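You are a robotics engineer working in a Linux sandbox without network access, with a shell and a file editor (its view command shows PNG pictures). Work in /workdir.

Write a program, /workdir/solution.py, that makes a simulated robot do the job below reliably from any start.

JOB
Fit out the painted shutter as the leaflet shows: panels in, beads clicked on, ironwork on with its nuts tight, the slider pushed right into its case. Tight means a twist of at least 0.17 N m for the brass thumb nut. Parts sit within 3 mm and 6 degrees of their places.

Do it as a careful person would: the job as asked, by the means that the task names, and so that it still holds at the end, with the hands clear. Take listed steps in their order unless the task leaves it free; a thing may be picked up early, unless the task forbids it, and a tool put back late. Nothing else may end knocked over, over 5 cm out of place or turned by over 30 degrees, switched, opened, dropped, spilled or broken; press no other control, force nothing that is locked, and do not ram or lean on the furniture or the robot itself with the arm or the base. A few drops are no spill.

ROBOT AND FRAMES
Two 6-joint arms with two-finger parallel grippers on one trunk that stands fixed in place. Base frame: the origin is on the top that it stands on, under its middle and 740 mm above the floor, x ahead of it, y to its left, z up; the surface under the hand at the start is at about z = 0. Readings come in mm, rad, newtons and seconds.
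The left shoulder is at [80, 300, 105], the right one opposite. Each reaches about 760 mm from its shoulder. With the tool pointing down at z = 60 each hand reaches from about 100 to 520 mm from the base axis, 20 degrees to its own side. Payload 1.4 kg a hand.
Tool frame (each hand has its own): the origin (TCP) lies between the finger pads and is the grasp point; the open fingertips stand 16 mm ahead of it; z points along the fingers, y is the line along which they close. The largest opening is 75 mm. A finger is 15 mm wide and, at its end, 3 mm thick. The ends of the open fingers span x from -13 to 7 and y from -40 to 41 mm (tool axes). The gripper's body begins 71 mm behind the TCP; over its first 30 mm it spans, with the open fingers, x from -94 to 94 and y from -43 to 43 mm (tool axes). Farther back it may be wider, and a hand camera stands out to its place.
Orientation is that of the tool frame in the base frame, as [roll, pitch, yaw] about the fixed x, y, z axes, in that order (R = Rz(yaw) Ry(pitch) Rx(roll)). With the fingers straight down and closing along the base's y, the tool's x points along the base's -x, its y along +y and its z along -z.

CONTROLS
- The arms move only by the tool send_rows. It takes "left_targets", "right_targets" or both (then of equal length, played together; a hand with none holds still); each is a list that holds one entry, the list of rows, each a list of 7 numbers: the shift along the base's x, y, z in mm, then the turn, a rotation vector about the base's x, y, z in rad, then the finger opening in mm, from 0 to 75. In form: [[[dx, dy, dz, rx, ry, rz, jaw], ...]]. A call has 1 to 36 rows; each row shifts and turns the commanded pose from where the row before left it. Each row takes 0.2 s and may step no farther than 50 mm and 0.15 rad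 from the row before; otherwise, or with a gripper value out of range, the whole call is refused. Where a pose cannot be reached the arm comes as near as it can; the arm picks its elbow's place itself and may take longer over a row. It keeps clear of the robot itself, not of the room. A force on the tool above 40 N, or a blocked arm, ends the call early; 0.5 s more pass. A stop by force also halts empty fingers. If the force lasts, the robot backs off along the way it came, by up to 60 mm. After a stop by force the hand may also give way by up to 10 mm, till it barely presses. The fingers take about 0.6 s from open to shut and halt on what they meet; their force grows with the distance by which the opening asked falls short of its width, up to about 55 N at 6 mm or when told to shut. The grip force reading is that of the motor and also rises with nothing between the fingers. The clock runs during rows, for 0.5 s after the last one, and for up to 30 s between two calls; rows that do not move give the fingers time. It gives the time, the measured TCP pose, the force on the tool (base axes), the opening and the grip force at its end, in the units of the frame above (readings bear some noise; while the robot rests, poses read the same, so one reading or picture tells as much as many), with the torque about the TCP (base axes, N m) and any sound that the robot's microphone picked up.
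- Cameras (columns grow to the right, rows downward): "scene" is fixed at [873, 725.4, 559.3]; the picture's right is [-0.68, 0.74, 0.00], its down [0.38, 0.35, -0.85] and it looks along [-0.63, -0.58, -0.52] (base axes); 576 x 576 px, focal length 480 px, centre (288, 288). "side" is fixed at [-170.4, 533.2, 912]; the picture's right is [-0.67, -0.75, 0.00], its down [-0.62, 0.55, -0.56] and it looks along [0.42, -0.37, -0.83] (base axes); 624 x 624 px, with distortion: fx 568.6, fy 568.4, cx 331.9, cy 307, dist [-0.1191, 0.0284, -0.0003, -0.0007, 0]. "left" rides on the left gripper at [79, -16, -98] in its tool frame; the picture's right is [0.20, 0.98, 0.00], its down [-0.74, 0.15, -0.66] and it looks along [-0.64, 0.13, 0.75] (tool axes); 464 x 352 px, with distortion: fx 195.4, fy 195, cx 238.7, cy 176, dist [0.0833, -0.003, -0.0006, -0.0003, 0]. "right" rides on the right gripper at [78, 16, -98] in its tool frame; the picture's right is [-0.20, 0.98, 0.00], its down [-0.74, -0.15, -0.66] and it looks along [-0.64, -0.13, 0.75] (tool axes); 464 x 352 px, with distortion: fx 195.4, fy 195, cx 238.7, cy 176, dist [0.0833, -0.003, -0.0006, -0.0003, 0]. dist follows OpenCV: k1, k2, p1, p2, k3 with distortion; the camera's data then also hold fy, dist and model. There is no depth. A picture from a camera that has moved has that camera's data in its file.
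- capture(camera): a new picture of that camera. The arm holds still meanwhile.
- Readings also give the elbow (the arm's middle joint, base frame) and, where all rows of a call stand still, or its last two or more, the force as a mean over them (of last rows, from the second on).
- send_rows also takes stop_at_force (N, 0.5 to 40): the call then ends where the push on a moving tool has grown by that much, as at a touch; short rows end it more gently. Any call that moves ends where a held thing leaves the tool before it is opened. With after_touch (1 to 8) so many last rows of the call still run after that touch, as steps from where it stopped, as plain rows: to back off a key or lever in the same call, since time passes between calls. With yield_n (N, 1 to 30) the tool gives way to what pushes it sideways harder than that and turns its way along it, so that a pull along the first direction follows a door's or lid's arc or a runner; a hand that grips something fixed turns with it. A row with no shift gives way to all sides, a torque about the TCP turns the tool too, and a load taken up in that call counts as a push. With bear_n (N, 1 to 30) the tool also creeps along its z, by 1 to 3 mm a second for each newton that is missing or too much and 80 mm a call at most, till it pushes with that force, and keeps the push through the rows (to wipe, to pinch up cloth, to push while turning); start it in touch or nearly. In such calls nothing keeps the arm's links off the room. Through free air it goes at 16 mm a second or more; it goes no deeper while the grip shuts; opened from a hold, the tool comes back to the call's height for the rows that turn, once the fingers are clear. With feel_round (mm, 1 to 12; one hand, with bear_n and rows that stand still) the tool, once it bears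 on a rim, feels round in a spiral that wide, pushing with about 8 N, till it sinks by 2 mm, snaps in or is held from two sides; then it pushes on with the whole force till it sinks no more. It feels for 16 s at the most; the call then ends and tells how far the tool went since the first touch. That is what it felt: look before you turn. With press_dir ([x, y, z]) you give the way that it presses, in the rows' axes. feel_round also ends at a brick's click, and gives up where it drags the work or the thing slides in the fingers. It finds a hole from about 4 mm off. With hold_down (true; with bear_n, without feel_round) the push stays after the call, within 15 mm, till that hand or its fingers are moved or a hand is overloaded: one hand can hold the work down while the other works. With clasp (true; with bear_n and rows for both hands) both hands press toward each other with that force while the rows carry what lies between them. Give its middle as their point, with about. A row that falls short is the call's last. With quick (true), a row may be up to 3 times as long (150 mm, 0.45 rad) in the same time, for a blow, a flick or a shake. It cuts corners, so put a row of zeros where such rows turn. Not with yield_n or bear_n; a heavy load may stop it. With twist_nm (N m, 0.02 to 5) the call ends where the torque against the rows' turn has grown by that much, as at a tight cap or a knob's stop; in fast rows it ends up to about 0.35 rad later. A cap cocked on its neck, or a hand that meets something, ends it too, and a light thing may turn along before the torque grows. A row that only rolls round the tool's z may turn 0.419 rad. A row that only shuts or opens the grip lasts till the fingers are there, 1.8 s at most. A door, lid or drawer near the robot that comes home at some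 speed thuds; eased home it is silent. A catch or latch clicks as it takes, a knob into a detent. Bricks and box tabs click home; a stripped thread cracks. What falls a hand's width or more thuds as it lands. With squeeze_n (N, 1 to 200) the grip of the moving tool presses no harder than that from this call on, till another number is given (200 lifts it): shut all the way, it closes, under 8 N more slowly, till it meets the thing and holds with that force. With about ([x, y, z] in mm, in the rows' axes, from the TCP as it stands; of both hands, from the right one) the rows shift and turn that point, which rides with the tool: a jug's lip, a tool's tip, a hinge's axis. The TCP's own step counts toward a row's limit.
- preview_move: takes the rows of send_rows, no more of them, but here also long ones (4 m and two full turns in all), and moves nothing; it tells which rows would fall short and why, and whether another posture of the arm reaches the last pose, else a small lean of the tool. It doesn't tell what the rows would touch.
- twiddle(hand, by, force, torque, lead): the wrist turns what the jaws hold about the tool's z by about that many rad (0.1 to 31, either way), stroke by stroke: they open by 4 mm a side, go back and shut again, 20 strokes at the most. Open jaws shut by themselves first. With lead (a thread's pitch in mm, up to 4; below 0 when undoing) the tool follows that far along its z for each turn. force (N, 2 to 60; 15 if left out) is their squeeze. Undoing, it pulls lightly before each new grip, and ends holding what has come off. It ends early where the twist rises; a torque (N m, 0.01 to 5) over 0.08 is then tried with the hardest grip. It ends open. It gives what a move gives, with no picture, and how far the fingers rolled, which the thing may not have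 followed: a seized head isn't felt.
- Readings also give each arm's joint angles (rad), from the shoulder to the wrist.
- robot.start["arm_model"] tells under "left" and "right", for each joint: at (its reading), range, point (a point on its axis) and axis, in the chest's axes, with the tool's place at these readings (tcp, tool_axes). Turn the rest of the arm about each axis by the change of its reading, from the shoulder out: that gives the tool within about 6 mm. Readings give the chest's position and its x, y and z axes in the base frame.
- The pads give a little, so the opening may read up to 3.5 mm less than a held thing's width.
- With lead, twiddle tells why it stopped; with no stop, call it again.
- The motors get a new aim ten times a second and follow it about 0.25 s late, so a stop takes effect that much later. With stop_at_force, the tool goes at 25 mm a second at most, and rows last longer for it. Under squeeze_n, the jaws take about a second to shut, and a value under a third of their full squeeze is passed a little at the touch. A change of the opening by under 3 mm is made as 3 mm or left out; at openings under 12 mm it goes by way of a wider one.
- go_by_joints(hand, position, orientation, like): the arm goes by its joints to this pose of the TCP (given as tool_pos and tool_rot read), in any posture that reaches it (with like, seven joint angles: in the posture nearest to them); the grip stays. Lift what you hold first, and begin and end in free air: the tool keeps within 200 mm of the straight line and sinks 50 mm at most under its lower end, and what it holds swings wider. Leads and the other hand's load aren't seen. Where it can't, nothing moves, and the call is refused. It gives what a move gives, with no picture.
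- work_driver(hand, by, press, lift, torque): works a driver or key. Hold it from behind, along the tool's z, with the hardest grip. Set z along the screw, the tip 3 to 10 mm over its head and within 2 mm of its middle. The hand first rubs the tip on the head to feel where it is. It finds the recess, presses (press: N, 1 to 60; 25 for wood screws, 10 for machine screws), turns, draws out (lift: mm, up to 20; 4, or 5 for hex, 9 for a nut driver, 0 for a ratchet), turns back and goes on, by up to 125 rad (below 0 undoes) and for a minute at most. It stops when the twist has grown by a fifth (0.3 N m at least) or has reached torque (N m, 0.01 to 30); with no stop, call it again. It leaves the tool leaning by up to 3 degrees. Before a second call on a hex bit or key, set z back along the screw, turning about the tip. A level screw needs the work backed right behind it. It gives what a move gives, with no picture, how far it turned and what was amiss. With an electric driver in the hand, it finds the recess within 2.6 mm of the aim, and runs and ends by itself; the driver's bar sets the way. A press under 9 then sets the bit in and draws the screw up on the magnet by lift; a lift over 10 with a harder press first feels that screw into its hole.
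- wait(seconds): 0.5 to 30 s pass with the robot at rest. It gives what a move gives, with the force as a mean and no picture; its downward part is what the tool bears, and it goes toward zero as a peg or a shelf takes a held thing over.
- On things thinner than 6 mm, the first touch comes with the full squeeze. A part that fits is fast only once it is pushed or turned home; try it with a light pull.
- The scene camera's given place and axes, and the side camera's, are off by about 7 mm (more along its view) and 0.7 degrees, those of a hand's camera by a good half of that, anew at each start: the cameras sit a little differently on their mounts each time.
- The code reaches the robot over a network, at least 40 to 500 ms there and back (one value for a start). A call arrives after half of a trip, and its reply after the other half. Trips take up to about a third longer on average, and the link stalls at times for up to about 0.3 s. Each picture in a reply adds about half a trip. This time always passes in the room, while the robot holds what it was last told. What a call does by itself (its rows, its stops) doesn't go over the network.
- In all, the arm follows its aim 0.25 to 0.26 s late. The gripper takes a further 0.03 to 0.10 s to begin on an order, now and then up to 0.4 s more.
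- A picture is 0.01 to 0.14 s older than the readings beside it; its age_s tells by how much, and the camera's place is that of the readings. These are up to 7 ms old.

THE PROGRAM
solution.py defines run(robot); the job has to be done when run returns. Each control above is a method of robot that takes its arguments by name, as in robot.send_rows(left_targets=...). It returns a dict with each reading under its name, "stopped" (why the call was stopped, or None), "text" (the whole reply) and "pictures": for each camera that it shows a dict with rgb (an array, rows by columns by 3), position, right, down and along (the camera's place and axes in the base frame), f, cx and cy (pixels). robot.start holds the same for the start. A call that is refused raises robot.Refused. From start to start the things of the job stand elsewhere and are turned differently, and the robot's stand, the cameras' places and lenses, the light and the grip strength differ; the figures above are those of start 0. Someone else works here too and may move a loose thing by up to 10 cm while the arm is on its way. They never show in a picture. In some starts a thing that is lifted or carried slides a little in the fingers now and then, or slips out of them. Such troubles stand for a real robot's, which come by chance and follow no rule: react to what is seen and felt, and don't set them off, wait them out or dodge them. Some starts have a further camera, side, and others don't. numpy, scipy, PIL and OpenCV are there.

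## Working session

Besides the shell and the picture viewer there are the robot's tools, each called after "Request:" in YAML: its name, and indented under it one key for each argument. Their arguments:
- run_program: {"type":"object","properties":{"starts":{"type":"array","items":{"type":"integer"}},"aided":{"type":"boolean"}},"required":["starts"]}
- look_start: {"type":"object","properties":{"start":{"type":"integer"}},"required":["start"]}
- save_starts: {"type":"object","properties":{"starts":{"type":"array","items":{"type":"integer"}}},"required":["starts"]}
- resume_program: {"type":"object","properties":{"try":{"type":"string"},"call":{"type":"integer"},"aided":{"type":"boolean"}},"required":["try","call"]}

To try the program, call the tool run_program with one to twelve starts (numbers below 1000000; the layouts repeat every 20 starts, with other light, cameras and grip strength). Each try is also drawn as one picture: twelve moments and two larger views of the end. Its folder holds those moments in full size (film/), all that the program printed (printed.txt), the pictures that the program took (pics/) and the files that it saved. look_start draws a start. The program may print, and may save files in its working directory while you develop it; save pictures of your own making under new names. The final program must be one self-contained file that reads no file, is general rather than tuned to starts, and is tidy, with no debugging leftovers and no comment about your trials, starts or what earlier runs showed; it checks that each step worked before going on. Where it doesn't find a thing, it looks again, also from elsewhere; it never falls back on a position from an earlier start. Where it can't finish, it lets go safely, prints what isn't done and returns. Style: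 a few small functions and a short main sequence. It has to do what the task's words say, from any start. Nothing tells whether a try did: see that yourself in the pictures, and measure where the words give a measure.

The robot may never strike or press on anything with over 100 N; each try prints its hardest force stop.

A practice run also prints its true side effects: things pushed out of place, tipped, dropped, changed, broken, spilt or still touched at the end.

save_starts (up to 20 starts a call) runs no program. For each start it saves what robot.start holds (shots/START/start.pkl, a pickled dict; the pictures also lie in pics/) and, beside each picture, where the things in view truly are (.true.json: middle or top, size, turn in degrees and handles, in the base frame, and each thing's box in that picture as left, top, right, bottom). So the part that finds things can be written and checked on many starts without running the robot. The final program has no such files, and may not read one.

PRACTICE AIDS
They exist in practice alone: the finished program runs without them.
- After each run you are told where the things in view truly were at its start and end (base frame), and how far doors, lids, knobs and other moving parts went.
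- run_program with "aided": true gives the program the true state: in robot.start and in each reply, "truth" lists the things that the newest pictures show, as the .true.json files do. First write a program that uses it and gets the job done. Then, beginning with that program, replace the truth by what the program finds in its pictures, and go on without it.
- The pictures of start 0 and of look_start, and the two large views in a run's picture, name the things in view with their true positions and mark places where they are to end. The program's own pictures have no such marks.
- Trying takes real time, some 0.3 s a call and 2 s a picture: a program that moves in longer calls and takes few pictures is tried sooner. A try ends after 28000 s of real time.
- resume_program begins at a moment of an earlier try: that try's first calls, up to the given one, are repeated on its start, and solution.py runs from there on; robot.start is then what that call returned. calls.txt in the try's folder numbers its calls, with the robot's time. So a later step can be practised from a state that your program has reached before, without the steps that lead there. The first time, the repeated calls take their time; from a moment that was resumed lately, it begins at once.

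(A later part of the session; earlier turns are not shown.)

```bash
cd /workdir && cat src/a_model.py src/b_vision.py
```

```text
"""Fits out the painted shutter: panels, beads, ironwork, nuts and slider.

All poses are 4 x 4 matrices in mm, in shutter axes: the origin lies on the bench under the shutter's
middle, x points toward the hinge side, z up. A part's own origin is the middle of its underside, with
x along its length. The hand cameras fit edge models of the shutter and the parts to each picture;
every such fit also refines a model of the arm's errors.
"""
import copy
import itertools

import cv2
import numpy as np
from numpy.linalg import inv, norm
from scipy.optimize import linprog
from scipy.spatial import ConvexHull
from scipy.spatial.transform import Rotation

# ---------------------------------------------------------------- poses


def shift(x, y, z):
    T = np.eye(4)
    T[:3, 3] = x, y, z
    return T


def turn(axis, angle):
    T, i, j = np.eye(4), (axis + 1) % 3, (axis + 2) % 3
    T[i, i] = T[j, j] = np.cos(angle)
    T[j, i], T[i, j] = np.sin(angle), -np.sin(angle)
    return T


def spot(x, y, z, degrees=0):
    return shift(x, y, z) @ turn(2, np.radians(degrees))


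def from_vector(d):
    T = shift(*d[:3])
    T[:3, :3] = cv2.Rodrigues(np.array(d[3:], float))[0]
    return T


def to_vector(T):
    return np.r_[T[:3, 3], Rotation.from_matrix(T[:3, :3]).as_rotvec()]


def carry(T, points):
    return np.asarray(points) @ T[:3, :3].T + T[:3, 3]


def unit(v):
    return v / np.maximum(norm(v, axis=-1, keepdims=True), 1e-9)


def ramp(value, zero, one):
    return ((value - zero) / (one - zero)).clip(0, 1)


def spread(mm, degrees):
    """Standard deviations of a pose, as six numbers."""
    return np.r_[np.broadcast_to(mm, 3), np.radians(np.broadcast_to(degrees, 3))]


def heading(T):
    return np.degrees(np.arctan2(T[1, 0], T[0, 0]))


def apart(A, B):
    """How far the origins of two poses, and points 50 mm from them, lie apart."""
    return norm(to_vector(inv(A) @ B) * (1, 1, 1, 50, 50, 50))


# ---------------------------------------------------------------- shapes

ANY, RED, PLY, TEAL, ORANGE, BLACK, BRASS, STEEL, BENCH = range(9)
# Weighted log brightness, log red / green and log blue / green of each material.
COLOURS = np.array([[2.05, .17, -.27], [1.98, .60, -.32], [2.20, .16, -.34], [2.18, -.40, -.03],
                    [2.02, .60, -.60], [1.72, .06, -.06], [1.95, .33, -1.2], [2.05, .08, -.10],
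                    [2.05, .18, -.26]])
BOARD, TOP, PLATE = 9.0, 36.7, 3.0    # heights of the board, of the shutter's face and of an iron plate


def box(xs, ys, zs):
    return np.array(list(itertools.product(xs, ys, zs)), float)


def rod(a, b, radius, sides=16):
    axis = unit(np.subtract(b, a))
    u = unit(np.cross(axis, (0, 1, 0) if abs(axis[1]) < .9 else (1, 0, 0)))
    t = np.arange(sides) * 2 * np.pi / sides
    ring = radius * (1 + 3.3 / sides ** 2) * (np.outer(np.cos(t), u) + np.outer(np.sin(t), np.cross(axis, u)))
    return np.vstack([ring + a, ring + b])


class Shape:
    """Convex solids, each (corners, material), and upright holes, each (x, y, radius), in its plate."""

    def __init__(self, solids, holes=()):
        self.solids, self.holes = solids, holes
        self.corners = np.vstack([corners for corners, _ in solids])
        self.materials = np.array([material for _, material in solids])
        planes, first, ends, faces = [], [], [], []
        for corners, _ in solids:
            hull = ConvexHull(corners)
            sides, face = np.unique(hull.equations.round(4) + 0., axis=0, return_inverse=True)
            first.append(sum(map(len, planes)))
            planes.append(sides)
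            face = face.ravel() + first[-1]
            for (f, k), g in np.ndenumerate(hull.neighbors):
                if g > f and face[f] != face[g]:
                    ends.append(corners[np.delete(hull.simplices[f], k)])
                    faces.append((face[f], face[g]))
        self.planes, self.first = np.vstack(planes), np.array(first)
        self.ends, self.faces = np.array(ends), np.array(faces)
        self.radius = norm(self.corners, axis=1).max()
        self.middle = (self.corners.min(0) + self.corners.max(0)) / 2
        skin = np.linspace(self.ends[:, 0], self.ends[:, 1], 15).reshape(-1, 3)
        self.skin = skin[np.unique((skin // 9).astype(int), axis=0, return_index=True)[1]]

    def hit(self, eye, rays):
        """Multiple of each ray at which it first meets the shape, and the material and the normal there."""
        slope = (rays @ self.planes[:, :3].T + 1e-12).astype(np.float32)
        t = -(self.planes[:, :3] @ eye + self.planes[:, 3]).astype(np.float32) / slope
        enter = np.maximum.reduceat(np.where(slope < 0, t, -1e9), self.first, 1)
        leave = np.minimum.reduceat(np.where(slope > 0, t, 1e9), self.first, 1)
        enter[(enter > leave) | (enter < 0)] = 1e9
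        depth = enter.min(1)
        return depth, self.materials[enter.argmin(1)], self.planes[abs(t - depth[:, None]).argmin(1), :3]

    def distance(self, points):
        heights = (points @ self.planes[:, :3].T + self.planes[:, 3]).astype(np.float32)
        return np.maximum.reduceat(heights, self.first, 1).min(1)


STUDS = [(88.3, 125), (88.3, -125), (-93, 175), (-93, 15), (-93, -45)]
PINS = [(88.3, 151), (88.3, 99), (88.3, -99), (88.3, -151), (-77, -165), (-109, -165)]


def shutter_shape():
    """The frame with its rebates, tongues, studs and pins, on its board on the bench."""
    solids = []
    for zs, x, y in (((TOP - 10, TOP), 46, 55.8), ((BOARD, TOP - 10), 37.4, 47.4)):
        solids += [(box((s * x, s * 125), (-200, 200), zs), RED) for s in (1, -1)]
        solids += [(box((-x, x), ys, zs), RED) for ys in ((-200, -85 - y), (y - 85, 85 - y), (85 + y, 200))]
    for middle, s in itertools.product((85, -85), (1, -1)):
        solids += [(box((s * 47.6, s * 52.4), (middle - 58.5, middle + 58.5), (TOP, TOP + 4.8)), PLY),
                   (box((-29.7, 29.7), (middle + s * 57.6, middle + s * 62.4), (TOP, TOP + 4.8)), PLY),
                   (box((s * 85, s * 137), (2 * middle, 2.5 * middle), (BOARD, BOARD + 10)), PLY)]
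    solids += [(rod((x, y, TOP), (x, y, TOP + 13.5), 2.7, 8), STEEL) for x, y in STUDS]
    solids += [(rod((x, y, TOP), (x, y, TOP + 6.6), 2.1, 8), STEEL) for x, y in PINS]
    return Shape(solids + [(box((-149.7, 229.2), (-449, 449), (0, BOARD)), PLY),
                           (box((-900, 900), (-1500, 1500), (-50, 0)), BENCH)])


def bead_shape(length):
    return Shape([(box((.4 - length / 2, length / 2 - .4), (-8.55, 8.55), (.6, 13.1)), TEAL)])


BOW = [(-57, 0, 6), (-40, 0, 25), (-20, 0, 36.8), (20, 0, 36.8), (40, 0, 25), (57, 0, 6)]
SHUTTER = shutter_shape()
SHAPES = {
    "panel": Shape([(box((-54.9, 54.9), (-45, 45), (1.2, 9.3)), ORANGE),
                    (box((-30, 30), (-20.2, 20.2), (9.3, 20.5)), ORANGE)]),
    "long bead": bead_shape(138),
    "short bead": bead_shape(80),
    "hinge": Shape([(box((-36, 36), (-37, 22), (0, PLATE)), BLACK), (box((-25, 25), (22, 29), (0, PLATE)), BLACK),
                    (rod((-25, 29.6, 7.6), (25, 29.6, 7.6), 7.3), BLACK)],
                   [(0, -14.8, 3.6), (26, -14.8, 3), (-26, -14.8, 3)]),
    "case": Shape([(box((-84, 84), (-22, 22), (0, 3.4)), BLACK),
                   (box((-29, 84), (-8.6, 8.6), (3.4, 18)), BLACK)],
                  [(-69, 0, 3.7), (51, 16, 3.1), (51, -16, 3.1)]),
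    "handle": Shape([(box((s * 52, s * 95), (-13, 13), (0, PLATE)), BLACK) for s in (1, -1)]
                    + [(rod(a, b, 5.1, 12), BLACK) for a, b in zip(BOW, BOW[1:])],
                    [(80, 0, 3.6), (-80, 0, 3.6)]),
    "nut": Shape([(rod((0, 0, 8), (0, 0, 19.6), 11.7, 24), BRASS), (rod((0, 0, 0), (0, 0, 8), 7.5), BRASS),
                  (rod((0, 0, -.1), (0, 0, 19.7), 2.7, 12), ANY)]),
    "slider": Shape([(box((-62, 62), (-5, 5), (0, 10)), STEEL),
                     (np.vstack([rod((-41.5, 0, 20.7), (-41.5, 0, 31), 7.8),
                                 rod((-41.5, 0, 31), (-41.5, 0, 33.6), 5.2)]), BRASS)]),
}
# The leaflet's steps, in order: each kind of part with its places.
STEPS = {
    "panel": [spot(0, y, TOP - 10, 90) for y in (85, -85)],
    "long bead": [spot(x, y, TOP, 90) for y in (85, -85) for x in (50, -50)],
    "short bead": [spot(0, y, TOP) for y in (-145, -25, 25, 145)],
    "hinge": [spot(103.1, y, TOP, -90) for y in (-125, 125)],
    "case": [spot(-93, -114, TOP, -90)],
    "handle": [spot(-93, 95, TOP, -90)],
    "nut": [spot(x, y, TOP + PLATE) for x, y in STUDS],
    "slider": [spot(-93, -150, TOP + 3.8, -90)],
}
TWO_WAY = ("panel", "long bead", "short bead", "handle", "nut")    # alike after half a turn
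# The stances in which parts may lie besides upright, as degrees of roll about their x.
ROLLS = {"long bead": (90, -90, 180), "short bead": (90, -90, 180), "handle": (102,), "nut": (62, 90, 180),
         "slider": (82, -82)}


def rolled(kind, degrees):
    return shift(*SHAPES[kind].middle) @ turn(0, np.radians(degrees)) @ shift(*-SHAPES[kind].middle)


def laid(kind, roll):
    """A part's pose when it is rolled so and touches the level 0."""
    corners = SHAPES[kind].corners
    return shift(0, 0, corners[:, 2].min() - carry(rolled(kind, roll), corners)[:, 2].min()) @ rolled(kind, roll)


def stance(kind, pose):
    """The roll of the stance that is nearest to a pose."""
    return max((0, *ROLLS.get(kind, ())), key=lambda roll: (pose @ rolled(kind, -roll))[2, 2])


def variants(kind, pose):
    """The poses in which a part is the same as in this one."""
    turns = range(0, 360, 20) if kind == "nut" else (0, 180) if kind in TWO_WAY else [0]
    return [pose @ spot(0, 0, 0, degrees) for degrees in turns]


def nearest_alike(kind, pose, other):
    """Of the poses that look like this one, the nearest to another; a bead's groove is too faint to see."""
    alike = variants(kind, pose) + (variants(kind, pose @ rolled(kind, 180)) if "bead" in kind else [])
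    return max(alike, key=lambda p: np.trace(p[:3, :3].T @ other[:3, :3]))


class Trouble(Exception):
    """A step did not work out."""


class Part:
    """A part where it is believed to be; a held part's pose is relative to the tool."""

    def __init__(self, kind, pose, score=0.):
        self.kind, self.shape, self.pose, self.score = kind, SHAPES[kind], pose, score
        self.fitted = self.whole = self.sure = self.studied = False

    def middle(self):
        return carry(self.pose, self.shape.middle)

    def level(self):
        return (self.pose @ rolled(self.kind, -stance(self.kind, self.pose)))[2, 2] > np.cos(.04)

    def overlaps(self, other):
        return any(p.shape.distance(carry(inv(p.pose) @ q.pose, .7 * q.shape.skin + .3 * q.shape.middle)).min() < 0
                   for p, q in ((self, other), (other, self)))


# ---------------------------------------------------------------- pictures


def tint(rgb):
    """Colours in the terms of COLOURS."""
    v = np.log(np.maximum(rgb, 0) + 8)
    return np.stack([.45 * v.mean(-1), v[..., 0] - v[..., 1], v[..., 2] - v[..., 1]], -1)


class View:
    """A picture with its lens, its camera's pose and a mask of the pixels that show the room."""

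    def __init__(self, picture):
        self.rgb = picture["rgb"].astype(np.float32)
        self.focal = np.array([picture["f"], picture.get("fy", picture["f"])])
        self.centre = np.array([picture["cx"], picture["cy"]]) - .5
        self.lens = np.array(picture.get("dist", np.zeros(5)))
        self.pose = shift(*picture["position"])
        axes = np.array([picture["right"], picture["down"], picture["along"]]).T
        self.pose[:3, :3] = Rotation.from_matrix(axes).as_matrix()
        self.free = np.zeros(self.rgb.shape[:2], bool)
        self.free[2:-2, 2:-2] = True

    def pixels(self, points):
        """Where points, given in the camera's axes, are seen."""
        x, y = (np.clip(points[..., i] / np.maximum(points[..., 2], 1), -2, 2) for i in (0, 1))
        r, k = x * x + y * y, self.lens
        scale = 1 + r * (k[0] + k[1] * r)
        return self.centre + self.focal * np.stack([x * scale + 2 * k[2] * x * y + k[3] * (r + 2 * x * x),
                                                    y * scale + 2 * k[3] * x * y + k[2] * (r + 2 * y * y)], -1)

    def normals(self, points, tangents):
        """Normals of edges in the picture, and the pixels that these edges move per mm along each axis."""
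        normal = unit(self.pixels(points + .1 * unit(tangents)) - self.pixels(points))[:, ::-1] * (1, -1)
        moves = [((self.pixels(points + d) - self.pixels(points - d)) * normal).sum(1) for d in np.eye(3) / 2]
        return normal, np.stack(moves, 1)

    def shows(self, pixels):
        i = np.rint(pixels).astype(int)
        return self.free[i[..., 1].clip(0, self.free.shape[0] - 1), i[..., 0].clip(0, self.free.shape[1] - 1)]

    def without(self, parts, material):
        """A copy that does not show what these parts have of a material."""
        view, known = copy.copy(self), np.zeros(self.free.shape, np.uint8)
        for part in parts:
            for corners, m in part.shape.solids:
                points = carry(inv(self.pose) @ part.pose, corners)
                if m == material and points[:, 2].min() > 20:
                    cv2.fillConvexPoly(known, cv2.convexHull(np.rint(self.pixels(points)).astype(np.int32)), 1)
        view.free = self.free & (cv2.dilate(known, np.ones((3, 3))) == 0)
        return view

    def colours(self, pixels):
        u = pixels.astype(np.float32)
        return cv2.remap(self.rgb, u[..., 0], u[..., 1], cv2.INTER_CUBIC, borderMode=cv2.BORDER_REPLICATE)


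def cast(scene, rays):
    """First hits of rays from the camera in a scene of (shape, pose in the camera's axes)."""
    depth, material, normal = np.full(len(rays), 1e9), np.full(len(rays), ANY), np.zeros_like(rays)
    for shape, pose in scene:
        some = np.flatnonzero(norm(np.cross(unit(rays), pose[:3, 3]), axis=1) < shape.radius)
        if len(some):
            t, m, n = shape.hit(inv(pose)[:3, 3], rays[some] @ pose[:3, :3])
            nearer = t < depth[some]
            some = some[nearer]
            depth[some], material[some], normal[some] = t[nearer], m[nearer], n[nearer] @ pose[:3, :3].T
    return depth, material, normal


def edge_points(shape, eye, focal):
    """Points with tangents, about 3 pixels apart, on the edges and hole rims that face the eye."""
    front = (shape.planes[:, :3] @ eye + shape.planes[:, 3] > 0)[shape.faces]
    sharp = shape.planes[shape.faces, :3].prod(1).sum(1) < .6
    a, b = shape.ends[(front[:, 0] != front[:, 1]) | (front[:, 0] & sharp)].transpose(1, 0, 2)
    sight = (a + b) / 2 - eye
    counts = np.ceil(norm(np.cross(b - a, unit(sight)), axis=1) * focal / norm(sight, axis=1) / 3)
    counts = counts.astype(int).clip(1, 150)
    edge = np.repeat(np.arange(len(counts)), counts)
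    t = (np.arange(len(edge)) - (np.cumsum(counts) - counts)[edge] + .5) / counts[edge]
    points, tangents = [a[edge] + (b - a)[edge] * t[:, None]], [(b - a)[edge]]
    for x, y, radius in shape.holes:
        sight = eye - (x, y, 0)
        if focal * (2 * radius * sight[2] - PLATE * norm(sight[:2])) / (sight @ sight) < 3.5:
            continue
        angle = np.arctan2(eye[1] - y, eye[0] - x) + np.radians(range(-75, 76, 25))
        out = np.c_[np.cos(angle), np.sin(angle), 0 * angle]
        points.append(radius * out + (x, y, PLATE))
        tangents.append(np.cross(out, (0, 0, 1)))
    return np.vstack(points), np.vstack(tangents), np.arange(sum(map(len, points))) >= len(edge)


def outline(view, shape, pose, scene, creases):
    """Visible points of a shape's edges, in the camera's axes.

    Each comes with its normal, its moves, the materials on both sides and its flank: 0 or 1 at the ends, else 2.
    """
    points, tangents, rim = edge_points(shape, inv(pose)[:3, 3], view.focal[0])
    flank = np.where(rim | (abs(tangents[:, 0]) > abs(tangents[:, 1])), 2, points[:, 0] > 0)
    points, tangents = carry(pose, points), tangents @ pose[:3, :3].T
    keep = view.shows(view.pixels(points)) & (points[:, 2] > 20)
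    points, tangents, rim, flank = points[keep], tangents[keep], rim[keep], flank[keep]
    normal, moves = view.normals(points, tangents)
    aside = .5 * moves / np.maximum((moves ** 2).sum(1, keepdims=True), 1e-9)
    (t0, m0, n0), (t1, m1, n1) = cast(scene, points - aside), cast(scene, points + aside)
    hidden_by = (1 - np.maximum(t0, t1)) * norm(points, axis=1)
    keep = (hidden_by < 2.5) & (rim | (m0 != m1) | (abs(t0 - t1) > .04) | creases & ((n0 * n1).sum(1) < .6))
    sides = np.where(rim[:, None], ANY, np.c_[m0, m1])
    return points[keep], normal[keep], moves[keep], sides[keep], flank[keep]


def find_edges(view, pixels, normal, sides, reach):
    """Offset along each normal to the edge that best parts the expected materials, and its merit."""
    if not len(pixels):
        return np.zeros(0), np.zeros(0)
    steps = np.arange(-reach - 2.5, reach + 2.6, .5)
    line, along = pixels[:, None] + steps[:, None] * normal[:, None], normal[:, None, ::-1] * (1, -1)
    rgb = sum(view.colours(line + k * along) for k in (-1, 0, 1)) / 3
    slope = norm(rgb[:, 2:] - rgb[:, :-2], axis=-1)
    slope = (slope[:, :-2] + 2 * slope[:, 1:-1] + slope[:, 2:]) / 4
    before, here, after = slope[:, 2:-4], slope[:, 3:-3], slope[:, 4:-2]
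    colour, steps = tint(rgb), steps[5:-5]
    change, due = colour[:, 9:-1] - colour[:, 1:-9], (COLOURS[sides[:, 1]] - COLOURS[sides[:, 0]])[:, None]
    size, vague = norm(change, axis=-1), np.isin(sides, (ANY, STEEL))
    merit = (unit(change) * unit(due)).sum(-1) * (.6 * ramp(size, 0, .12) + .4 * ramp(size, 0, .4))
    for k, seen in enumerate((colour[:, 1:-9], colour[:, 9:-1])):
        off = norm((seen - COLOURS[sides[:, k], None])[..., 1:], axis=-1)
        merit *= np.exp(-(off / np.where(sides[:, k, None] == BRASS, 1.4, .7)) ** 2)
    plain = np.where((sides == BRASS).sum(1, keepdims=True) == 1, .22, .4) * ramp(size, 0, .15)
    merit = np.where(vague.any(1)[:, None], .7 * ramp(size, 0, .25), np.maximum(merit, plain))
    merit = np.where((sides == (ANY, BLACK)).all(1)[:, None], ramp(change[..., 0], 0, -.25), merit)
    merit *= (here >= before) & (here > after) & view.shows(line[:, 5:-5])
    merit *= ramp(here, 1, 5)
    best = np.arange(len(pixels)), (merit * np.exp(-.4 * (steps / reach) ** 2)).argmax(1)
    fine = .25 * (before - after)[best] / np.minimum((before - 2 * here + after)[best], -1e-6)
    return steps[best[1]] + fine.clip(-.5, .5), np.where(merit[best] > .2, merit[best], 0)


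def edge_terms(view, shape, pose, scene, reach, creases=False):
    """Normal equations for a small move of a shape in the camera's axes; per flank, points that fit and all points."""
    points, normal, moves, sides, flank = outline(view, shape, pose, scene, creases)
    offset, merit = find_edges(view, view.pixels(points), normal, sides, reach)
    jacobian = np.c_[moves, np.cross(points, moves)]
    weight = merit / (1 + (offset / max(reach / 3, .7)) ** 2) * np.where((sides == BENCH).any(1), .3, 1)
    agreement = ramp(merit, 0, .45) * np.exp(-(offset / 1.5) ** 2)
    telling = np.where((sides[:, 0] != sides[:, 1]) | (sides[:, 0] == ANY), 1, .25)
    tally = np.array([np.bincount(flank, agreement * telling, 3), np.bincount(flank, telling, 3)])
    return jacobian.T @ (jacobian * weight[:, None]), jacobian.T @ (weight * offset), tally


def adjoint(T):
    """Turns a small move in T's own axes into one in the axes that T is given in."""
    R = T[:3, :3]
    return np.block([[R, np.cross(T[:3, 3], R.T).T], [np.zeros((3, 3)), R]])


def scene_of(view, parts):
    back = inv(view.pose)
    return [(SHUTTER, back)] + [(p.shape, back @ p.pose) for p in parts]


def fit_camera(view, expected, doubt, parts, reaches):
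    """Refines a camera's pose by the edges of the shutter and of the fitted parts.

    Returns its new covariance and the share of the shutter's edges that fit.
    """
    prior, known = inv(doubt), [0] + [i + 1 for i, p in enumerate(parts) if p.fitted]
    for reach in reaches:
        scene = scene_of(view, parts)
        hs, bs, tallies = zip(*(edge_terms(view, *scene[i], scene, reach) for i in known))
        doubt = inv(prior + sum(hs))
        view.pose = view.pose @ from_vector(-doubt @ (sum(bs) + prior @ to_vector(inv(expected) @ view.pose)))
    return doubt, tallies[0][0].sum() / (tallies[0][1].sum() + 20)


def fit_part(views, part, others, doubt, reaches=(8, 5, 3, 2, 2), about=None):
    """Refines a part's pose by its edges and scores it. Its doubt is about its own origin, or about another pose."""
    first = part.pose
    axes = adjoint(inv(shift(*first[:3, 3]) if about is None else about) @ first)
    prior = axes.T @ np.diag(doubt ** -2.) @ axes
    for reach in reaches:
        H, g, tally = prior.copy(), -prior @ to_vector(inv(first) @ part.pose), 0
        for view in views:
            scene = scene_of(view, others + [part])
            h, b, counts = edge_terms(view, *scene[-1], scene, reach, True)
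            link = adjoint(scene[-1][1])
            H, g, tally = H + link.T @ h @ link, g + link.T @ b, tally + counts
        part.pose = part.pose @ from_vector(np.linalg.solve(H, g))
    good, count = tally
    part.score = good.sum() / (count.sum() + 3) * ((good + .5) / (count + .5))[:2].min() ** .5
    part.whole = count[:2].min() > 1.5
    return part


# ---------------------------------------------------------------- finding things


def likeness(colour, material):
    """From 0 to 1: how much each colour looks like the material."""
    light, red, blue = np.moveaxis(colour, -1, 0)
    if material == TEAL:
        return ramp(red, 0, -.2)
    if material == RED:
        return ramp(red, .25, .4) * ramp(blue, -.55, -.45)
    if material == ORANGE:
        return ramp(red, .3, .45) * ramp(blue, -.25, -.4)
    if material == BRASS:
        return ramp(blue, -.5, -.75) * ramp(red, .62, .5)
    if material == STEEL:    # it mirrors the room, so it is known only by standing out
        around = cv2.medianBlur((colour * 60 + 80).clip(0, 255).astype(np.uint8), 21)
        return ramp(norm(colour - (around - 79.5) / 60, axis=-1), .06, .2)
    return ramp(blue, -.22, -.13) * ramp(abs(red - .05), .25, .15) * ramp(light, 2.2, 2.05)


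def top_view(view, middle, half, z, cell):
    """Colours of a square of the level z from above, where they are seen, and the square's corner."""
    corner = np.subtract(middle, half)
    xs, ys = (corner[i] + np.arange(0, 2 * half, cell) for i in (0, 1))
    grid = np.stack([*np.meshgrid(xs, ys), np.full((len(ys), len(xs)), z)], -1)
    pixels = view.pixels(carry(inv(view.pose), grid))
    return tint(view.colours(pixels)), view.shows(pixels), corner


def stencil(solids, degrees, cell, rim):
    """+1 inside the plans of solids turned by an angle, -1 in a band around them, each summing to one."""
    half = int((norm(np.vstack(solids)[:, :2], axis=1).max() + rim) / cell + 2)
    x = np.arange(-half, half + 1) * cell
    hulls = [ConvexHull(carry(spot(0, 0, 0, degrees), corners)[:, :2]).equations for corners in solids]
    gap = np.min([np.max([a * x + b * x[:, None] + c for a, b, c in hull], 0) for hull in hulls], 0)
    inside, band = gap < .5, (gap > rim / 3) & (gap < rim)
    return (inside / inside.sum() - band / band.sum()).astype(np.float32)


def best_matches(layers, angles, cell, rim, least, most):
    """Peaks (score, x, y, degrees) of the match between top views and their solids, best first."""
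    scores = np.array([np.min([cv2.filter2D(image.astype(np.float32), -1, stencil(solids, a, cell, rim),
                                            borderType=cv2.BORDER_CONSTANT) for image, solids in layers], 0)
                       for a in angles])
    best = cv2.GaussianBlur(scores.max(0), (0, 0), 1)
    peaks = np.argwhere((best > least) & (best >= cv2.dilate(best, np.ones((13, 13)))))
    return sorted(((best[r, c], c * cell, r * cell, angles[scores[:, r, c].argmax()]) for r, c in peaks))[::-1][:most]


def shutter_match(views, middle, half, angles):
    """The pose of the red frame that best explains the views."""
    image = 0
    for view in views:
        colour, seen, corner = top_view(view, middle, half, TOP, 3)
        red = likeness(colour, RED)
        image = image + seen * (red - (1 - red) * ramp(colour[..., 2], -.2, -.3) * ramp(colour[..., 0], 1.9, 2.1))
    found = best_matches([(image, [corners for corners, _ in SHUTTER.solids[:5]])], angles, 3, 24, 0, 1)
    _, x, y, degrees = found[0] if found else (0, half, half, 0)
    return spot(corner[0] + x, corner[1] + y, 0, degrees)


def ground(points, parts=()):
    """Heights of what lies uppermost at some points."""
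    eye = np.r_[points[:, :2].mean(0), 5000]
    scene = [(SHUTTER, shift(*-eye))] + [(p.shape, shift(*-eye) @ p.pose) for p in parts]
    return (1 - cast(scene, points * (1, 1, 0) - eye)[0].clip(max=1)) * eye[2]


def resting(shape, pose, parts):
    """The poses in which a shape may rest about there: level, and aslant where it lies across an edge."""
    middle, skin = carry(pose, shape.middle), carry(pose, shape.skin)
    under = ground(skin, parts)
    poses = [shift(0, 0, np.median(under) - skin[:, 2].min() + shape.corners[:, 2].min()) @ pose]
    if np.ptp(under) > 2:
        lift, a, b = linprog([1, 0, 0], -np.c_[np.ones(len(skin)), (skin - middle)[:, :2]], skin[:, 2] - under,
                             bounds=[(None, None), (-.5, .5), (-.5, .5)]).x
        poses.append(shift(*middle) @ from_vector([0, 0, lift, *np.arctan([b, -a]), 0]) @ shift(*-middle) @ pose)
    return poses


def on_sight_line(view, seen, kind, degrees, roll, parts):
    """Resting poses of a part, so turned and rolled, whose middle the camera sees where it sees a point."""
    shape, sight = SHAPES[kind], view.pose[:3, 3] - seen
    for level in (5, 25, 45):
        pose = spot(0, 0, level, degrees) @ laid(kind, roll)
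        middle = carry(pose, shape.middle)
        pose = shift(*seen + sight * (middle - seen)[2] / sight[2] - middle) @ pose
        for guess in resting(shape, pose, parts):
            higher = carry(guess, shape.middle)[2] - middle[2]
            if abs(higher) < 11:
                yield shift(*sight[:2] * higher / sight[2], 0) @ guess


def inside_score(views, part):
    """From 0 to 1: whether the part's body has its colour and enough of it is in view."""
    mix, score = np.random.default_rng(0), 1.
    for material in set(part.shape.materials) - {STEEL, ANY}:
        points = np.vstack([mix.dirichlet(np.full(len(corners), 1.5 / len(corners)), 60) @ corners
                            for corners, m in part.shape.solids if m == material])
        pixels = [view.pixels(carry(inv(view.pose) @ part.pose, points)) for view in views]
        seen = np.array([view.shows(u) for view, u in zip(views, pixels)])
        like = np.array([likeness(tint(view.colours(u[None])[0]), material) for view, u in zip(views, pixels)])
        score *= ramp(seen.mean(1).max(), .1, .4) * ramp((like * seen).sum() / (seen.sum() + 1), .1, .6)
    return score


def refit(views, kind, pose, others):
    """A part that lies about there, fitted and scored. Only several views can tell its height and its slant."""
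    part = Part(kind, pose)
    doubt = spread((8, 8, .4), (.3, .3, 8)) if part.level() else spread((8, 8, 2), (5, 5, 8))
    fit_part(views, part, others, doubt, (5, 3, 3, 2, 2) if kind == "nut" else (8, 5, 3, 2, 2))
    if len(views) > 1:
        fit_part(views, part, others, spread(2, 3), (5, 3, 2, 2))
    part.score *= inside_score(views, part)
    return part


def examine(views, kind, pose, others):
    """The part that best fits the views, of those that lie about there in any of the ways that look much alike."""
    ways = {"hinge": [(degrees, 0) for degrees in (0, 90, 180, 270)], "case": [(0, 0), (180, 0)],
            "long bead": [(0, 0), (0, 90)], "short bead": [(0, 0), (0, 90)],
            "nut": [(0, 0), (0, 180)] + list(itertools.product(range(0, 360, 20), (62, 90)))}
    found, seen = [Part(kind, pose)], carry(pose, SHAPES[kind].middle)
    far = norm(views[0].pose[:3, 3] - seen) > 290
    for degrees, roll in ways.get(kind, [(0, stance(kind, pose))]):
        found += [refit(views, kind, guess, others)
                  for guess in on_sight_line(views[0], seen, kind, heading(pose) + degrees, roll, others)]
        if kind == "nut" and len(views) == 1 and (far or not .2 < max(p.score for p in found) < .68):
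            break
    return max(found, key=lambda p: p.score * (1 if p.pose[2, 2] > .998 else .93))


def plan_layers(view, kind, roll, middle, half, fitted):
    """For each material of a part: how much the view from above looks like it, and the part's low solids of it."""
    layers = []
    for material in set(SHAPES[kind].materials) - {ANY}:
        solids = [carry(laid(kind, roll), corners) for corners, m in SHAPES[kind].solids if m == material]
        height = solids[0][:, 2].mean()
        colour, seen, _ = top_view(view.without(fitted, material), middle, half, BOARD + height + 1, 2)
        layers.append((likeness(colour, material) * seen, [c for c in solids if c[:, 2].mean() < height + 12]))
    return layers


def detect(view, kind, middle, half, fitted):
    """Loose parts of one kind that the view shows in a square, best first."""
    found = []
    for roll in (0, *ROLLS[kind]) if kind in ("handle", "slider") else [0]:
        layers = plan_layers(view, kind, roll, middle, half, fitted)
        angles = range(0, 1 if kind == "nut" else 180 if kind in TWO_WAY and not roll else 360, 6)
        if min(image.sum() for image, _ in layers) > 20:
            poses = [spot(middle[0] - half + x, middle[1] - half + y, BOARD, degrees) @ laid(kind, roll)
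                     for _, x, y, degrees in best_matches(layers, angles, 2, 12, .25, 3 if roll else 6)]
            found += [examine([view], kind, pose, fitted) for pose in poses if pose[0, 3] < 300]
    return sorted((p for p in found if p.pose[0, 3] < 260), key=lambda p: -p.score)
```

```bash
cd /workdir && cat src/c_arm.py src/d_plan.py
```

```text
# ---------------------------------------------------------------- arms

DOWN = np.diag([-1., 1, -1, 1])                        # the tool with its fingers straight down
FLANGE = shift(-44, 0, -166.25) @ DOWN                 # the tool as seen from the wrist
LOW = np.array([-2.4, -1.5, -1.0, -3.05, -1.5, -2.04])
HIGH = np.array([2.4, 2.0, 1.45, -.05, 1.5, 2.04])
# The left hand's finger outlines as its camera sees them, each from its root outside over the tip to the inside.
FINGERS = np.array([[[5.3, -25.7, -59.5], [5.4, -25.6, -54.7], [5.3, -8.1, -12.7], [4.9, -3.5, 14.1],
                     [4.6, -.8, 16.3], [-11.4, -.4, 9.3], [-50.5, -2.8, -35.5]],
                    [[3.3, 24.5, -65.6], [5.0, 22.6, -49.4], [5.3, 6.9, -12.4], [5.1, 2.0, 15.3],
                     [3.9, 0, 16.0], [-6.6, -1.5, 12.4], [-49.4, 1.7, -32.4]]])
# Errors of an arm: its foot, joint zeros, sag, the tool's seat, and what holds near the last look alone.
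ERRORS = np.r_[spread((20, 20, 5), (1, 1, 3.5)), np.radians([2.5] * 4 + [5] + [.8] * 5), spread(1, .3), spread(.8, .2)]
LOCAL = slice(22, 28)


def forward(a):
    """The tool's pose, from the arm's foot, at joint angles a."""
    return (turn(2, a[0]) @ shift(20, 0, 105) @ turn(1, a[1]) @ shift(0, 0, 264) @ turn(1, a[2]) @ shift(245, 0, 60)
            @ turn(1, a[3]) @ shift(0, 0, -74) @ turn(0, a[4]) @ turn(2, a[5]) @ FLANGE)


def inverse(tool):
    """Joint angles for tool poses given from the arm's foot; out of reach the elbow is past its limit."""
    x, y, up, _ = np.moveaxis(tool @ inv(FLANGE), (-2, -1), (0, 1))
    swing, forearm = np.arctan2(y[3], x[3]), np.hypot(245, 60)
    out, aside = np.cos(swing) * x + np.sin(swing) * y, np.cos(swing) * y - np.sin(swing) * x
    pitch = np.arctan2(out[2], up[2])
    r, z = out[3] - 20 + 74 * np.sin(pitch), up[3] - 105 + 74 * np.cos(pitch)
    bend = np.arccos(np.clip((r * r + z * z - 264 ** 2 - forearm ** 2) / (2 * 264 * forearm), -1, 1))
    shoulder = np.arctan2(r, z) - np.arctan2(forearm * np.sin(bend), 264 + forearm * np.cos(bend))
    elbow = bend - np.arctan2(245, 60)
    return np.stack([swing, shoulder, elbow, pitch - shoulder - elbow, -np.arcsin(np.clip(aside[2], -1, 1)),
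                     np.arctan2(aside[0], aside[1])], -1)


def slack(a):
    """How far, in rad, joint angles are from their nearest limit."""
    return np.minimum(a - LOW, HIGH - a).min(-1)


def joint_path(corners, step=.12):
    """Joint angles in even steps from the first corner through the others."""
    path = []
    for a, b in zip(corners, corners[1:]):
        count = int(max(np.abs(b - a).max() / step, norm(forward(a)[:3, 3] - forward(b)[:3, 3]) / (290 * step))) + 1
        path += [a + (b - a) * (k + 1) / count for k in range(count)]
    return path


def between(A, B, t):
    T = shift(*(A[:3, 3] + t * (B[:3, 3] - A[:3, 3])))
    T[:3, :3] = A[:3, :3] @ from_vector(t * to_vector(inv(A) @ B))[:3, :3]
    return T


class Arm:
    """One arm with its hand camera. Its methods take and give true poses, in shutter axes."""

    def __init__(self, robot, name):
        self.robot, self.name, self.side = robot, name, 1 if name == "left" else -1
        self.foot = shift(60, 300 * self.side, 0)           # in the robot's axes
        self.stand = self.foot                              # in shutter axes, once the shutter is found
        self.errors, self.doubt = np.zeros(len(ERRORS)), np.diag(ERRORS ** 2)
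        self.reply, self.jaw, self.heard = robot.start, 75., ""
        self.held = self.grasp = self.taken = None          # the part in the hand, the grip and its first pose there
        self.lost = None                                    # the kind and the last pose of a part that slipped out
        self.looked_from = self.reading()
        self.mount = self.given_mount = inv(self.foot @ self.reading()) @ View(robot.start["pictures"][name]).pose

    def read(self, what):
        return self.reply[f"{self.name}_{what}"]

    def reading(self):
        T = shift(*self.read("tool_pos"))
        T[:3, :3] = Rotation.from_euler("xyz", self.read("tool_rot")).as_matrix()
        return inv(self.foot) @ T

    def true(self, reading, errors=None):
        """Where the tool is when it reads so."""
        e, a = self.errors if errors is None else errors, inverse(reading)
        upper, fore, hand = np.sin(a[1]), np.cos(a[1] + a[2]), np.sin(a[1:4].sum())
        sag = [0, e[11] * upper + e[12] * fore, e[13] * fore, e[14] * hand, e[15] * np.sin(a[4]), 0]
        bent = forward(a + np.r_[0, e[6:11]] + sag) @ inv(forward(a)) @ reading
        return self.stand @ from_vector(e[:6]) @ bent @ from_vector(e[16:22] + e[LOCAL])

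    def tool(self):
        return self.true(self.reading())

    def aim(self, goal):
        """The reading at which the tool is at the goal."""
        reading = inv(self.stand @ from_vector(self.errors[:6])) @ goal
        for _ in range(3):
            reading = reading @ inv(self.true(reading)) @ goal
        return reading

    def call(self, control, **arguments):
        try:
            self.reply = getattr(self.robot, control)(**arguments)
        except self.robot.Refused as refusal:
            raise Trouble(f"a move was refused: {refusal}")
        self.heard += str(self.reply.get("heard", ""))
        if self.held and self.read("gripper_width") < self.grasp.width - 6:
            self.held, self.lost = None, (self.held.kind, self.tool() @ self.held.pose)
            raise Trouble("it slipped out of the fingers")
        return self.reply

    def play(self, readings, jaw=None, rest=0, **options):
        """Moves on through these readings, filling in rows where they lie far apart. Returns why it stopped early."""
        self.jaw = self.jaw if jaw is None else float(min(jaw, 75))
        poses = [self.reading()]
        for goal in readings:
            step, start = to_vector(inv(poses[-1]) @ goal), poses[-1]
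            count = int(max(norm(step[:3]) / 40, norm(step[3:]) / (.4 if options.get("quick") else .14))) + 1
            poses += [between(start, goal, (k + 1) / count) for k in range(count)]
        poses += poses[-1:] * rest
        rows = [[*map(float, B[:3, 3] - A[:3, 3]), *map(float, to_vector(B @ inv(A))[3:].round(9)), self.jaw]
                for A, B in zip(poses, poses[1:])]
        for first in range(0, len(rows), 36):
            if self.call("send_rows", **{self.name + "_targets": [rows[first:first + 36]]}, **options)["stopped"]:
                break
        return self.reply["stopped"]

    def angles(self, goals):
        """Roughly, the joint readings at which the tool is at the goals."""
        return inverse(inv(self.stand @ from_vector(self.errors[:6])) @ goals) - np.r_[0, self.errors[6:11]]

    def leaned(self, goal):
        """The goal, leaned outward as little as brings it within reach."""
        x, y = goal[:2, 3] - self.stand[:2, 3]
        pivot = spot(*goal[:3, 3], np.degrees(np.arctan2(y, x)))
        choices = np.array([pivot @ turn(1, -lean) @ inv(pivot) @ goal for lean in np.arange(0, .9, .02)])
        return choices[slack(self.angles(choices)).clip(max=.03).argmax()]

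    def move(self, goal, **options):
        return self.play([self.aim(goal)], **options)

    def grip(self, opening):
        self.play([], opening, rest=1)
        return self.read("gripper_width")

    def press(self, way, newtons, **options):
        """Bears on something in a direction."""
        way = unit((self.aim(shift(*10 * way) @ self.tool()) - self.reading())[:3, 3])
        self.play([], rest=6, bear_n=newtons, press_dir=way.tolist(), **options)

    def settle(self, goal, within=.7, tries=5):
        """Creeps up to a goal in free air, against the joints' friction."""
        for _ in range(tries):
            if apart(self.tool(), goal) < within or self.move(goal, rest=1):
                break

    def fingers(self, width):
        return (FINGERS + np.array([[[0, -width / 2, 0]], [[0, width / 2, 0]]])) * (1, self.side, 1)

    def capture(self):
        """A picture that knows the arm's reading and the hand's opening."""
        view = View(self.robot.capture(camera=self.name)["pictures"][self.name])
        view.reading, view.width = inv(self.foot) @ view.pose @ inv(self.given_mount), self.read("gripper_width")
        return view

    def mask_hand(self, view):
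        hand = np.zeros(view.free.shape, np.uint8)
        for u in view.pixels(carry(inv(self.mount), self.fingers(view.width))):
            cv2.fillPoly(hand, [np.rint(np.vstack([u, (u[-1, 0], 400), (u[0, 0], 400)])).astype(np.int32)], 1)
        hand[int(u[-1, 1]) - 15:] = 1
        view.free &= cv2.dilate(hand, np.ones((7, 7))) == 0

    def calibrate_mount(self, views):
        """Finds the camera's true place on the hand from the open fingers' outlines."""
        ends = self.fingers(75)
        edge = np.repeat(range(6), (6, 25, 14, 1, 4, 25))
        t = np.concatenate([(np.arange(n) + .5) / n for n in np.bincount(edge)])[:, None]
        points = (ends[:, edge] * (1 - t) + ends[:, edge + 1] * t).reshape(-1, 3)
        tangents = ((ends[:, edge + 1] - ends[:, edge]) * np.array([-1, 1])[:, None, None] * self.side).reshape(-1, 3)
        sides, prior = np.tile((ANY, BLACK), (len(points), 1)), np.diag(spread((3, 3, 6), .4) ** -2)

        def seen(d):
            back = inv(self.given_mount @ from_vector(d))
            return carry(back, points), *views[0].normals(carry(back, points), tangents @ back[:3, :3].T)

        def contrast(d):
            there, normal, _ = seen(d)
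            pixels = views[0].pixels(there) + np.array([-3, 3])[:, None, None] * normal
            return sum(-np.diff(tint(view.colours(pixels))[..., 0], axis=0).clip(-.2, 0).mean() for view in views)

        d = max((np.r_[xyz, 0, 0, 0.] for xyz in box(range(-9, 10, 3), range(-9, 10, 3), range(-20, 21, 4))), key=contrast)
        for reach in (8, 6, 4, 3, 2, 2):
            there, normal, moves = seen(d)
            jacobian, H, g = -np.c_[moves, np.cross(there, moves)], prior.copy(), -prior @ d
            for view in views:
                offset, merit = find_edges(view, view.pixels(there), normal, sides, reach)
                weight = 4 / len(views) * merit / (1 + (4 * offset / reach) ** 2)
                H += jacobian.T @ (jacobian * weight[:, None])
                g += jacobian.T @ (weight * offset)
            d = d + np.linalg.solve(H, g)
        self.mount = self.given_mount @ from_vector(d)

    def expect(self, view):
        """Sets the view's pose by the arm's model; what was local to the last look fades with distance."""
        keep = .9 * np.exp(-norm(to_vector(inv(self.looked_from) @ view.reading) * (1, 1, 1, 200, 200, 200)) / 60)
        self.errors[LOCAL] *= keep
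        self.doubt[LOCAL] *= keep
        self.doubt[:, LOCAL] *= keep
        self.doubt[LOCAL, LOCAL] += np.diag(ERRORS[LOCAL] ** 2) * (1 - keep ** 2)
        self.looked_from = view.reading
        view.pose = self.true(view.reading) @ self.mount
        return view.pose

    def learn(self, view, parts, rough=False):
        """Fits a view and folds the camera pose that it shows into the arm's errors, as a Kalman filter.

        While the model is still rough, the fit starts from many poses. Returns how well the view fits.
        """
        expected = self.expect(view)
        jacobian = np.array([to_vector(inv(expected) @ self.true(view.reading, self.errors + d) @ self.mount)
                             for d in np.eye(len(ERRORS)) * 1e-5]).T / 1e-5
        before, starts, fits = jacobian @ self.doubt @ jacobian.T, [expected], []
        if rough:
            starts += [inv(shutter_match([view], (0, 0), 330, range(-14, 15, 2))) @ expected]
            starts += [start @ from_vector(d) for d in np.random.default_rng(0).multivariate_normal(np.zeros(6), before, 8)
                       for start in starts]
        for view.pose in starts:
            after, agreement = fit_camera(view, expected, before, parts, (14, 10, 7) * rough + (8, 5, 3, 2, 2))
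            miss = to_vector(inv(expected) @ view.pose)
            fits.append((agreement - .06 * bool(fits) - miss @ inv(before) @ miss / 400, after, view.pose))
            if fits[-1][0] > .62:
                break
        agreement, after, view.pose = max(fits, key=lambda fit: fit[0])
        gain, errors = self.doubt @ jacobian.T @ inv(before), self.errors
        for _ in range(3):
            miss = to_vector(inv(self.true(view.reading) @ self.mount) @ view.pose)
            self.errors = errors + gain @ (miss + jacobian @ (self.errors - errors))
        self.doubt = self.doubt - gain @ (before - after) @ gain.T
        return agreement

    def calibrate(self, views, order):
        """Fits the arm's model afresh to views of the shutter, taken in this order. Tells whether they agree."""
        self.errors, self.doubt = np.zeros(len(ERRORS)), np.diag(ERRORS ** 2)
        self.calibrate_mount(views)
        for view in views:
            self.mask_hand(view)
        agreements = [self.learn(views[k], [], rough=True) for k in order]
        say(" ".join("%.2f" % a for a in agreements), self.errors[:3], np.degrees(self.errors[3:11]))
        return min(agreements[:2]) > .5


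# ---------------------------------------------------------------- planning

# The leaflet on its stand behind the board, and the wall at the bench's end.
ROOM = Shape([(np.vstack([box((240, 440), (-245, 245), [0]), box([340], (-245, 245), [290])]), ANY),
              (box((-900, 900), (-900, -765), (0, 900)), ANY)])
# The arms' feet and the camera mast, in the robot's axes.
TRUNK = Shape([(rod((60, y, 0), (60, y, 170), 48), ANY) for y in (300, -300)]
              + [(box((25, 97), (y - 102, y + 102), (0, 8)), ANY) for y in (300, -300)]
              + [(rod((0, 0, 0), (0, 0, 55), 55), ANY), (rod((0, 0, 0), (0, 0, 600), 25), ANY)])

RELAY = 2.5      # the cost of setting a part down on its way
SLIDE = 122      # how far outside its place the slider starts
# A part that is let go this many degrees from a stance topples into it.
LEAN = {"long bead": 30, "short bead": 30, "handle": 28, "nut": 14, "slider": 13}


class Grip:
    """A way to hold a part: the pads' place, the tool's turn and tilt when the part is rolled so, and the width held."""

    def __init__(self, point, roll, degrees, tilt, width, cost):
        self.pose = (shift(*point) @ turn(0, -np.radians(roll)) @ spot(0, 0, 0, degrees) @ turn(1, -np.radians(tilt))
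                     @ DOWN @ shift(0, 0, -9))
        self.width, self.opening, self.cost = width, width + 12, cost + (tilt / (50 if roll else 30)) ** 2


def grips(point, turns, width, cost=0., tilts=range(-20, 41, 5), roll=0):
    return [Grip(point, roll, degrees, tilt, width, cost) for degrees in turns for tilt in tilts]


ALONG, ACROSS, WIDE = (0, 180), (90, 270), range(-45, 46, 5)
# A bead that lies on its side or its back is taken by the very fingertips, to be toppled.
BEAD_GRIPS = (grips((0, 0, 10.5), ALONG, 18) + grips((0, 9.5, 7), ALONG, 14, roll=90)
              + grips((0, -9.5, 7), ALONG, 14, roll=-90) + grips((0, 0, -1), ALONG, 18, roll=180))
GRIPS = {"panel": grips((0, 0, 20), ALONG, 40) + grips((0, 0, 20), ACROSS, 60, .3),
         "long bead": BEAD_GRIPS,
         "short bead": BEAD_GRIPS,
         "hinge": grips((0, 29.6, 12), ALONG, 15) + grips((0, 29.6, 11), ACROSS, 51, .3),
         "case": grips((5, 0, 14), ALONG, 17),
         "handle": (grips((0, 0, 33), ALONG, 10) + grips((28, 0, 30), ALONG, 10, 1) + grips((-28, 0, 30), ALONG, 10, 1)
                    + grips((0, 3, 36.3), ALONG, 10, roll=102)),
         "nut": (grips((0, 0, 15), range(0, 360, 20), 24, tilts=(0, 10, 20, 30))
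                 + grips((0, 1, 13.8), ACROSS, 24, tilts=WIDE, roll=90)
                 + grips((0, 0, 9), ACROSS, 24, tilts=WIDE, roll=180)
                 + grips((0, 0, 9), (0, 30, 60, 120, 150, 180, 210, 240, 300, 330), 24, tilts=[0], roll=180)),
         "slider": (grips((-41.5, 0, 28), range(0, 360, 30), 15.5, tilts=(0, 10, 20, 30))
                    + grips((-41.5, 2, 26.5), ACROSS, 15.5, tilts=WIDE, roll=82)
                    + grips((-41.5, -2, 26.5), ACROSS, 15.5, tilts=WIDE, roll=-82))}


def hand_points(opening):
    """Points (x, y, z, radius) that cover the fingers, the hand, its camera and the wrist, in tool axes."""
    levels = ((13, -6, 3), (7, -12, 4.5), (0, -20, 6), (-12, -31, 8), (-30, -48, 15), (-52, -55, 25))
    points = [(x, s * (opening / 2 + t), z, 0) for z, back, thick in levels for x in np.linspace(5, back, 3)
              for t in (0, thick) for s in (1, -1)]
    points += [(x, y, -81, 10) for x in (-84, -56, -28, 0) for y in (-45, 0, 45)]
    return np.array(points + [(79, 16, -98, 20), (79, -16, -98, 20), (-44, 0, -130, 45)])


def clearance(arm, tool, opening, parts, load=None):
    """Least distance of the hand, the wrist and a part in the hand from all else."""
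    hand = hand_points(opening)
    wrist = tool @ inv(FLANGE) @ turn(2, -arm.angles(tool)[5])
    points = np.vstack([carry(tool, hand[:, :3]), carry(wrist, [(55, 0, 0), (0, 0, 74)])])
    radii = np.r_[hand[:, 3], 50, 50]
    if load:
        points = np.vstack([points, carry(tool @ load.pose, load.shape.skin)])
        radii = np.r_[radii, np.zeros(len(load.shape.skin))]
    things = [(SHUTTER, np.eye(4)), (ROOM, np.eye(4)), (TRUNK, arm.stand @ inv(arm.foot))]
    things += [(p.shape, p.pose) for p in parts if norm(p.pose[:3, 3] - tool[:3, 3]) < p.shape.radius + 130]
    return min((shape.distance(carry(inv(pose), points)) - radii).min() for shape, pose in things)


def reach_cost(arm, tools):
    """0 where tool poses, and those a little above them, are well within reach; more toward its limits."""
    spare = np.minimum(slack(arm.angles(tools)), slack(arm.angles(shift(0, 0, 20) @ tools)))
    return np.where(spare > .015, 2 * ramp(spare, .15, .015) ** 2, np.inf)


def room_cost(arm, tool, grip, parts):
    gap = clearance(arm, shift(0, 0, 6) @ tool, grip.opening, parts)
    return 4 * ramp(gap, 6, 0) + 20 * ramp(gap, 0, -10)


def cheapest(choices, extra):
    """The least (cost, choice) of such pairs after a dearer reckoning adds extra(*choice) to each."""
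    best = np.inf, None
    for cost, choice in sorted(choices, key=lambda pair: pair[0]):
        if cost >= best[0]:
            break
        best = min(best, (cost + extra(*choice), choice), key=lambda pair: pair[0])
    return best


def stroke(arm, place, parts):
    """The longest run of tool poses, turning clockwise, along which a hand can turn a nut on its stud."""
    radial = np.degrees(np.arctan2(*(place - arm.stand)[1::-1, 3]))
    runs = [[]]
    for degrees in range(140, -141, -7):
        upright = spot(*place[:3, 3], radial + degrees) @ shift(0, 0, 3) @ GRIPS["nut"][0].pose
        tool = arm.leaned(upright)
        if apart(tool, upright) < 3.5 and slack(arm.angles(tool)) > .02 and clearance(arm, tool, 34, parts) > 1:
            runs[-1].append(tool)
        else:
            runs.append([])
    return max(runs, key=len)


def transfer(arms, kind, source, places, parts, final=False):
    """The cheapest way (cost, (arm, grip, pose)) for one hand to bring a part from a pose to one of some places."""
    steep = -.2 if not final else -.99 if kind == "nut" else -.7
    ways = [g for g in GRIPS[kind] if source[2] @ g.pose[:, 2] < -.65 and abs(source[2] @ g.pose[:, 1]) < .5
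            and places[0][2] @ g.pose[:, 2] < steep]
    poses, choices = np.array([g.pose for g in ways]), []
    for arm in arms if ways else []:
        take = reach_cost(arm, source @ poses) + [g.cost for g in ways]
        if take.min() == np.inf:
            continue
        run = stroke(arm, places[0], parts) if final and kind == "nut" else []
        for pose in places:
            cost = take + reach_cost(arm, pose @ poses)
            if final and kind == "slider":
                cost += reach_cost(arm, pose @ shift(SLIDE, 0, 0) @ poses)
            if final and kind == "nut":    # it goes on early in a stroke, and the longer that is the better
                step = (pose @ poses)[:, :3, 1] @ np.array([t[:3, 1] for t in run]).reshape(-1, 3).T
                cost += np.where(step > .997, 14 / (len(run) - np.arange(len(run))), np.inf).min(1, initial=np.inf)
            choices += [(c, (arm, g, pose)) for c, g in zip(cost, ways) if c < np.inf]
    return cheapest(choices, lambda arm, g, pose: sum(room_cost(arm, p @ g.pose, g, parts) for p in (source, pose)))


def free_spots(arm, kind, roll, parts, margin=2):
    """Level places, clear of all else, where a part can lie in a stance."""
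    corners = carry(laid(kind, roll), SHAPES[kind].corners)
    low, high = corners.min(0) - margin, corners.max(0) + margin
    sole = box(*(np.linspace(low[i], high[i], int((high[i] - low[i]) / 7) + 2) for i in (0, 1)), [3])
    things = [(p.shape, p.pose) for p in parts] + [(TRUNK, arm.stand @ inv(arm.foot))]
    for x, y in itertools.product((-215, -185, -90, 0, 90, 180), range(-400, 401, 40)):
        z = ground(np.array([[x, y, 0.]]))[0]
        for degrees in [0] if kind == "nut" else range(0, 180, 45):
            above = carry(spot(x, y, z, degrees), sole)
            if (SHUTTER.distance(above - (0, 0, 4)).max() < 0 and SHUTTER.distance(above).min() > 1.5
                    and all(thing.distance(carry(inv(there), above)).min() > 12 for thing, there in things)):
                yield from (spot(x, y, z, degrees + more) for more in range(0, 360, 45 if kind == "nut" else 180))


def toppling(kind, roll):
    """The next stance on the way to upright, and the roll at which the part is let go to fall into it."""
    toward = 90 if roll == 180 else 0
    return toward, toward + np.sign(roll) * LEAN.get(kind, 0)


def plan(arms, part, place, parts):
    """The next move (cost, (arm, grip, pose)) for a part: to its place, or first to a spot on the way there."""
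    kind, roll, others = part.kind, stance(part.kind, part.pose), [p for p in parts if p is not part]

    def onward(ground_pose, lying):
        source = ground_pose @ laid(kind, lying)
        if lying:
            return RELAY + transfer(arms, kind, source, [ground_pose @ laid(kind, toppling(kind, lying)[1])], others)[0]
        return transfer(arms, kind, source, variants(kind, place), others, True)[0]

    best = transfer(arms, kind, part.pose, variants(kind, place), others, True)
    for lying, held_at in [toppling(kind, roll)] + [(roll, roll)] * bool(roll):
        moves = []
        for pose in free_spots(arms[0], kind, lying, others, 8 if roll else 2) if best[0] > RELAY * (1 + bool(lying)) else []:
            cost, move = transfer(arms, kind, part.pose, [pose @ laid(kind, held_at)], others)
            way = sum(norm((pose - end)[:2, 3]) for end in (part.pose, place))
            moves.append((cost + RELAY + way / 1000, (move, pose)))
        cost, choice = cheapest(moves, lambda _, pose: onward(pose, lying))
        if cost < best[0]:
            best = cost, choice[0]
    return best
```

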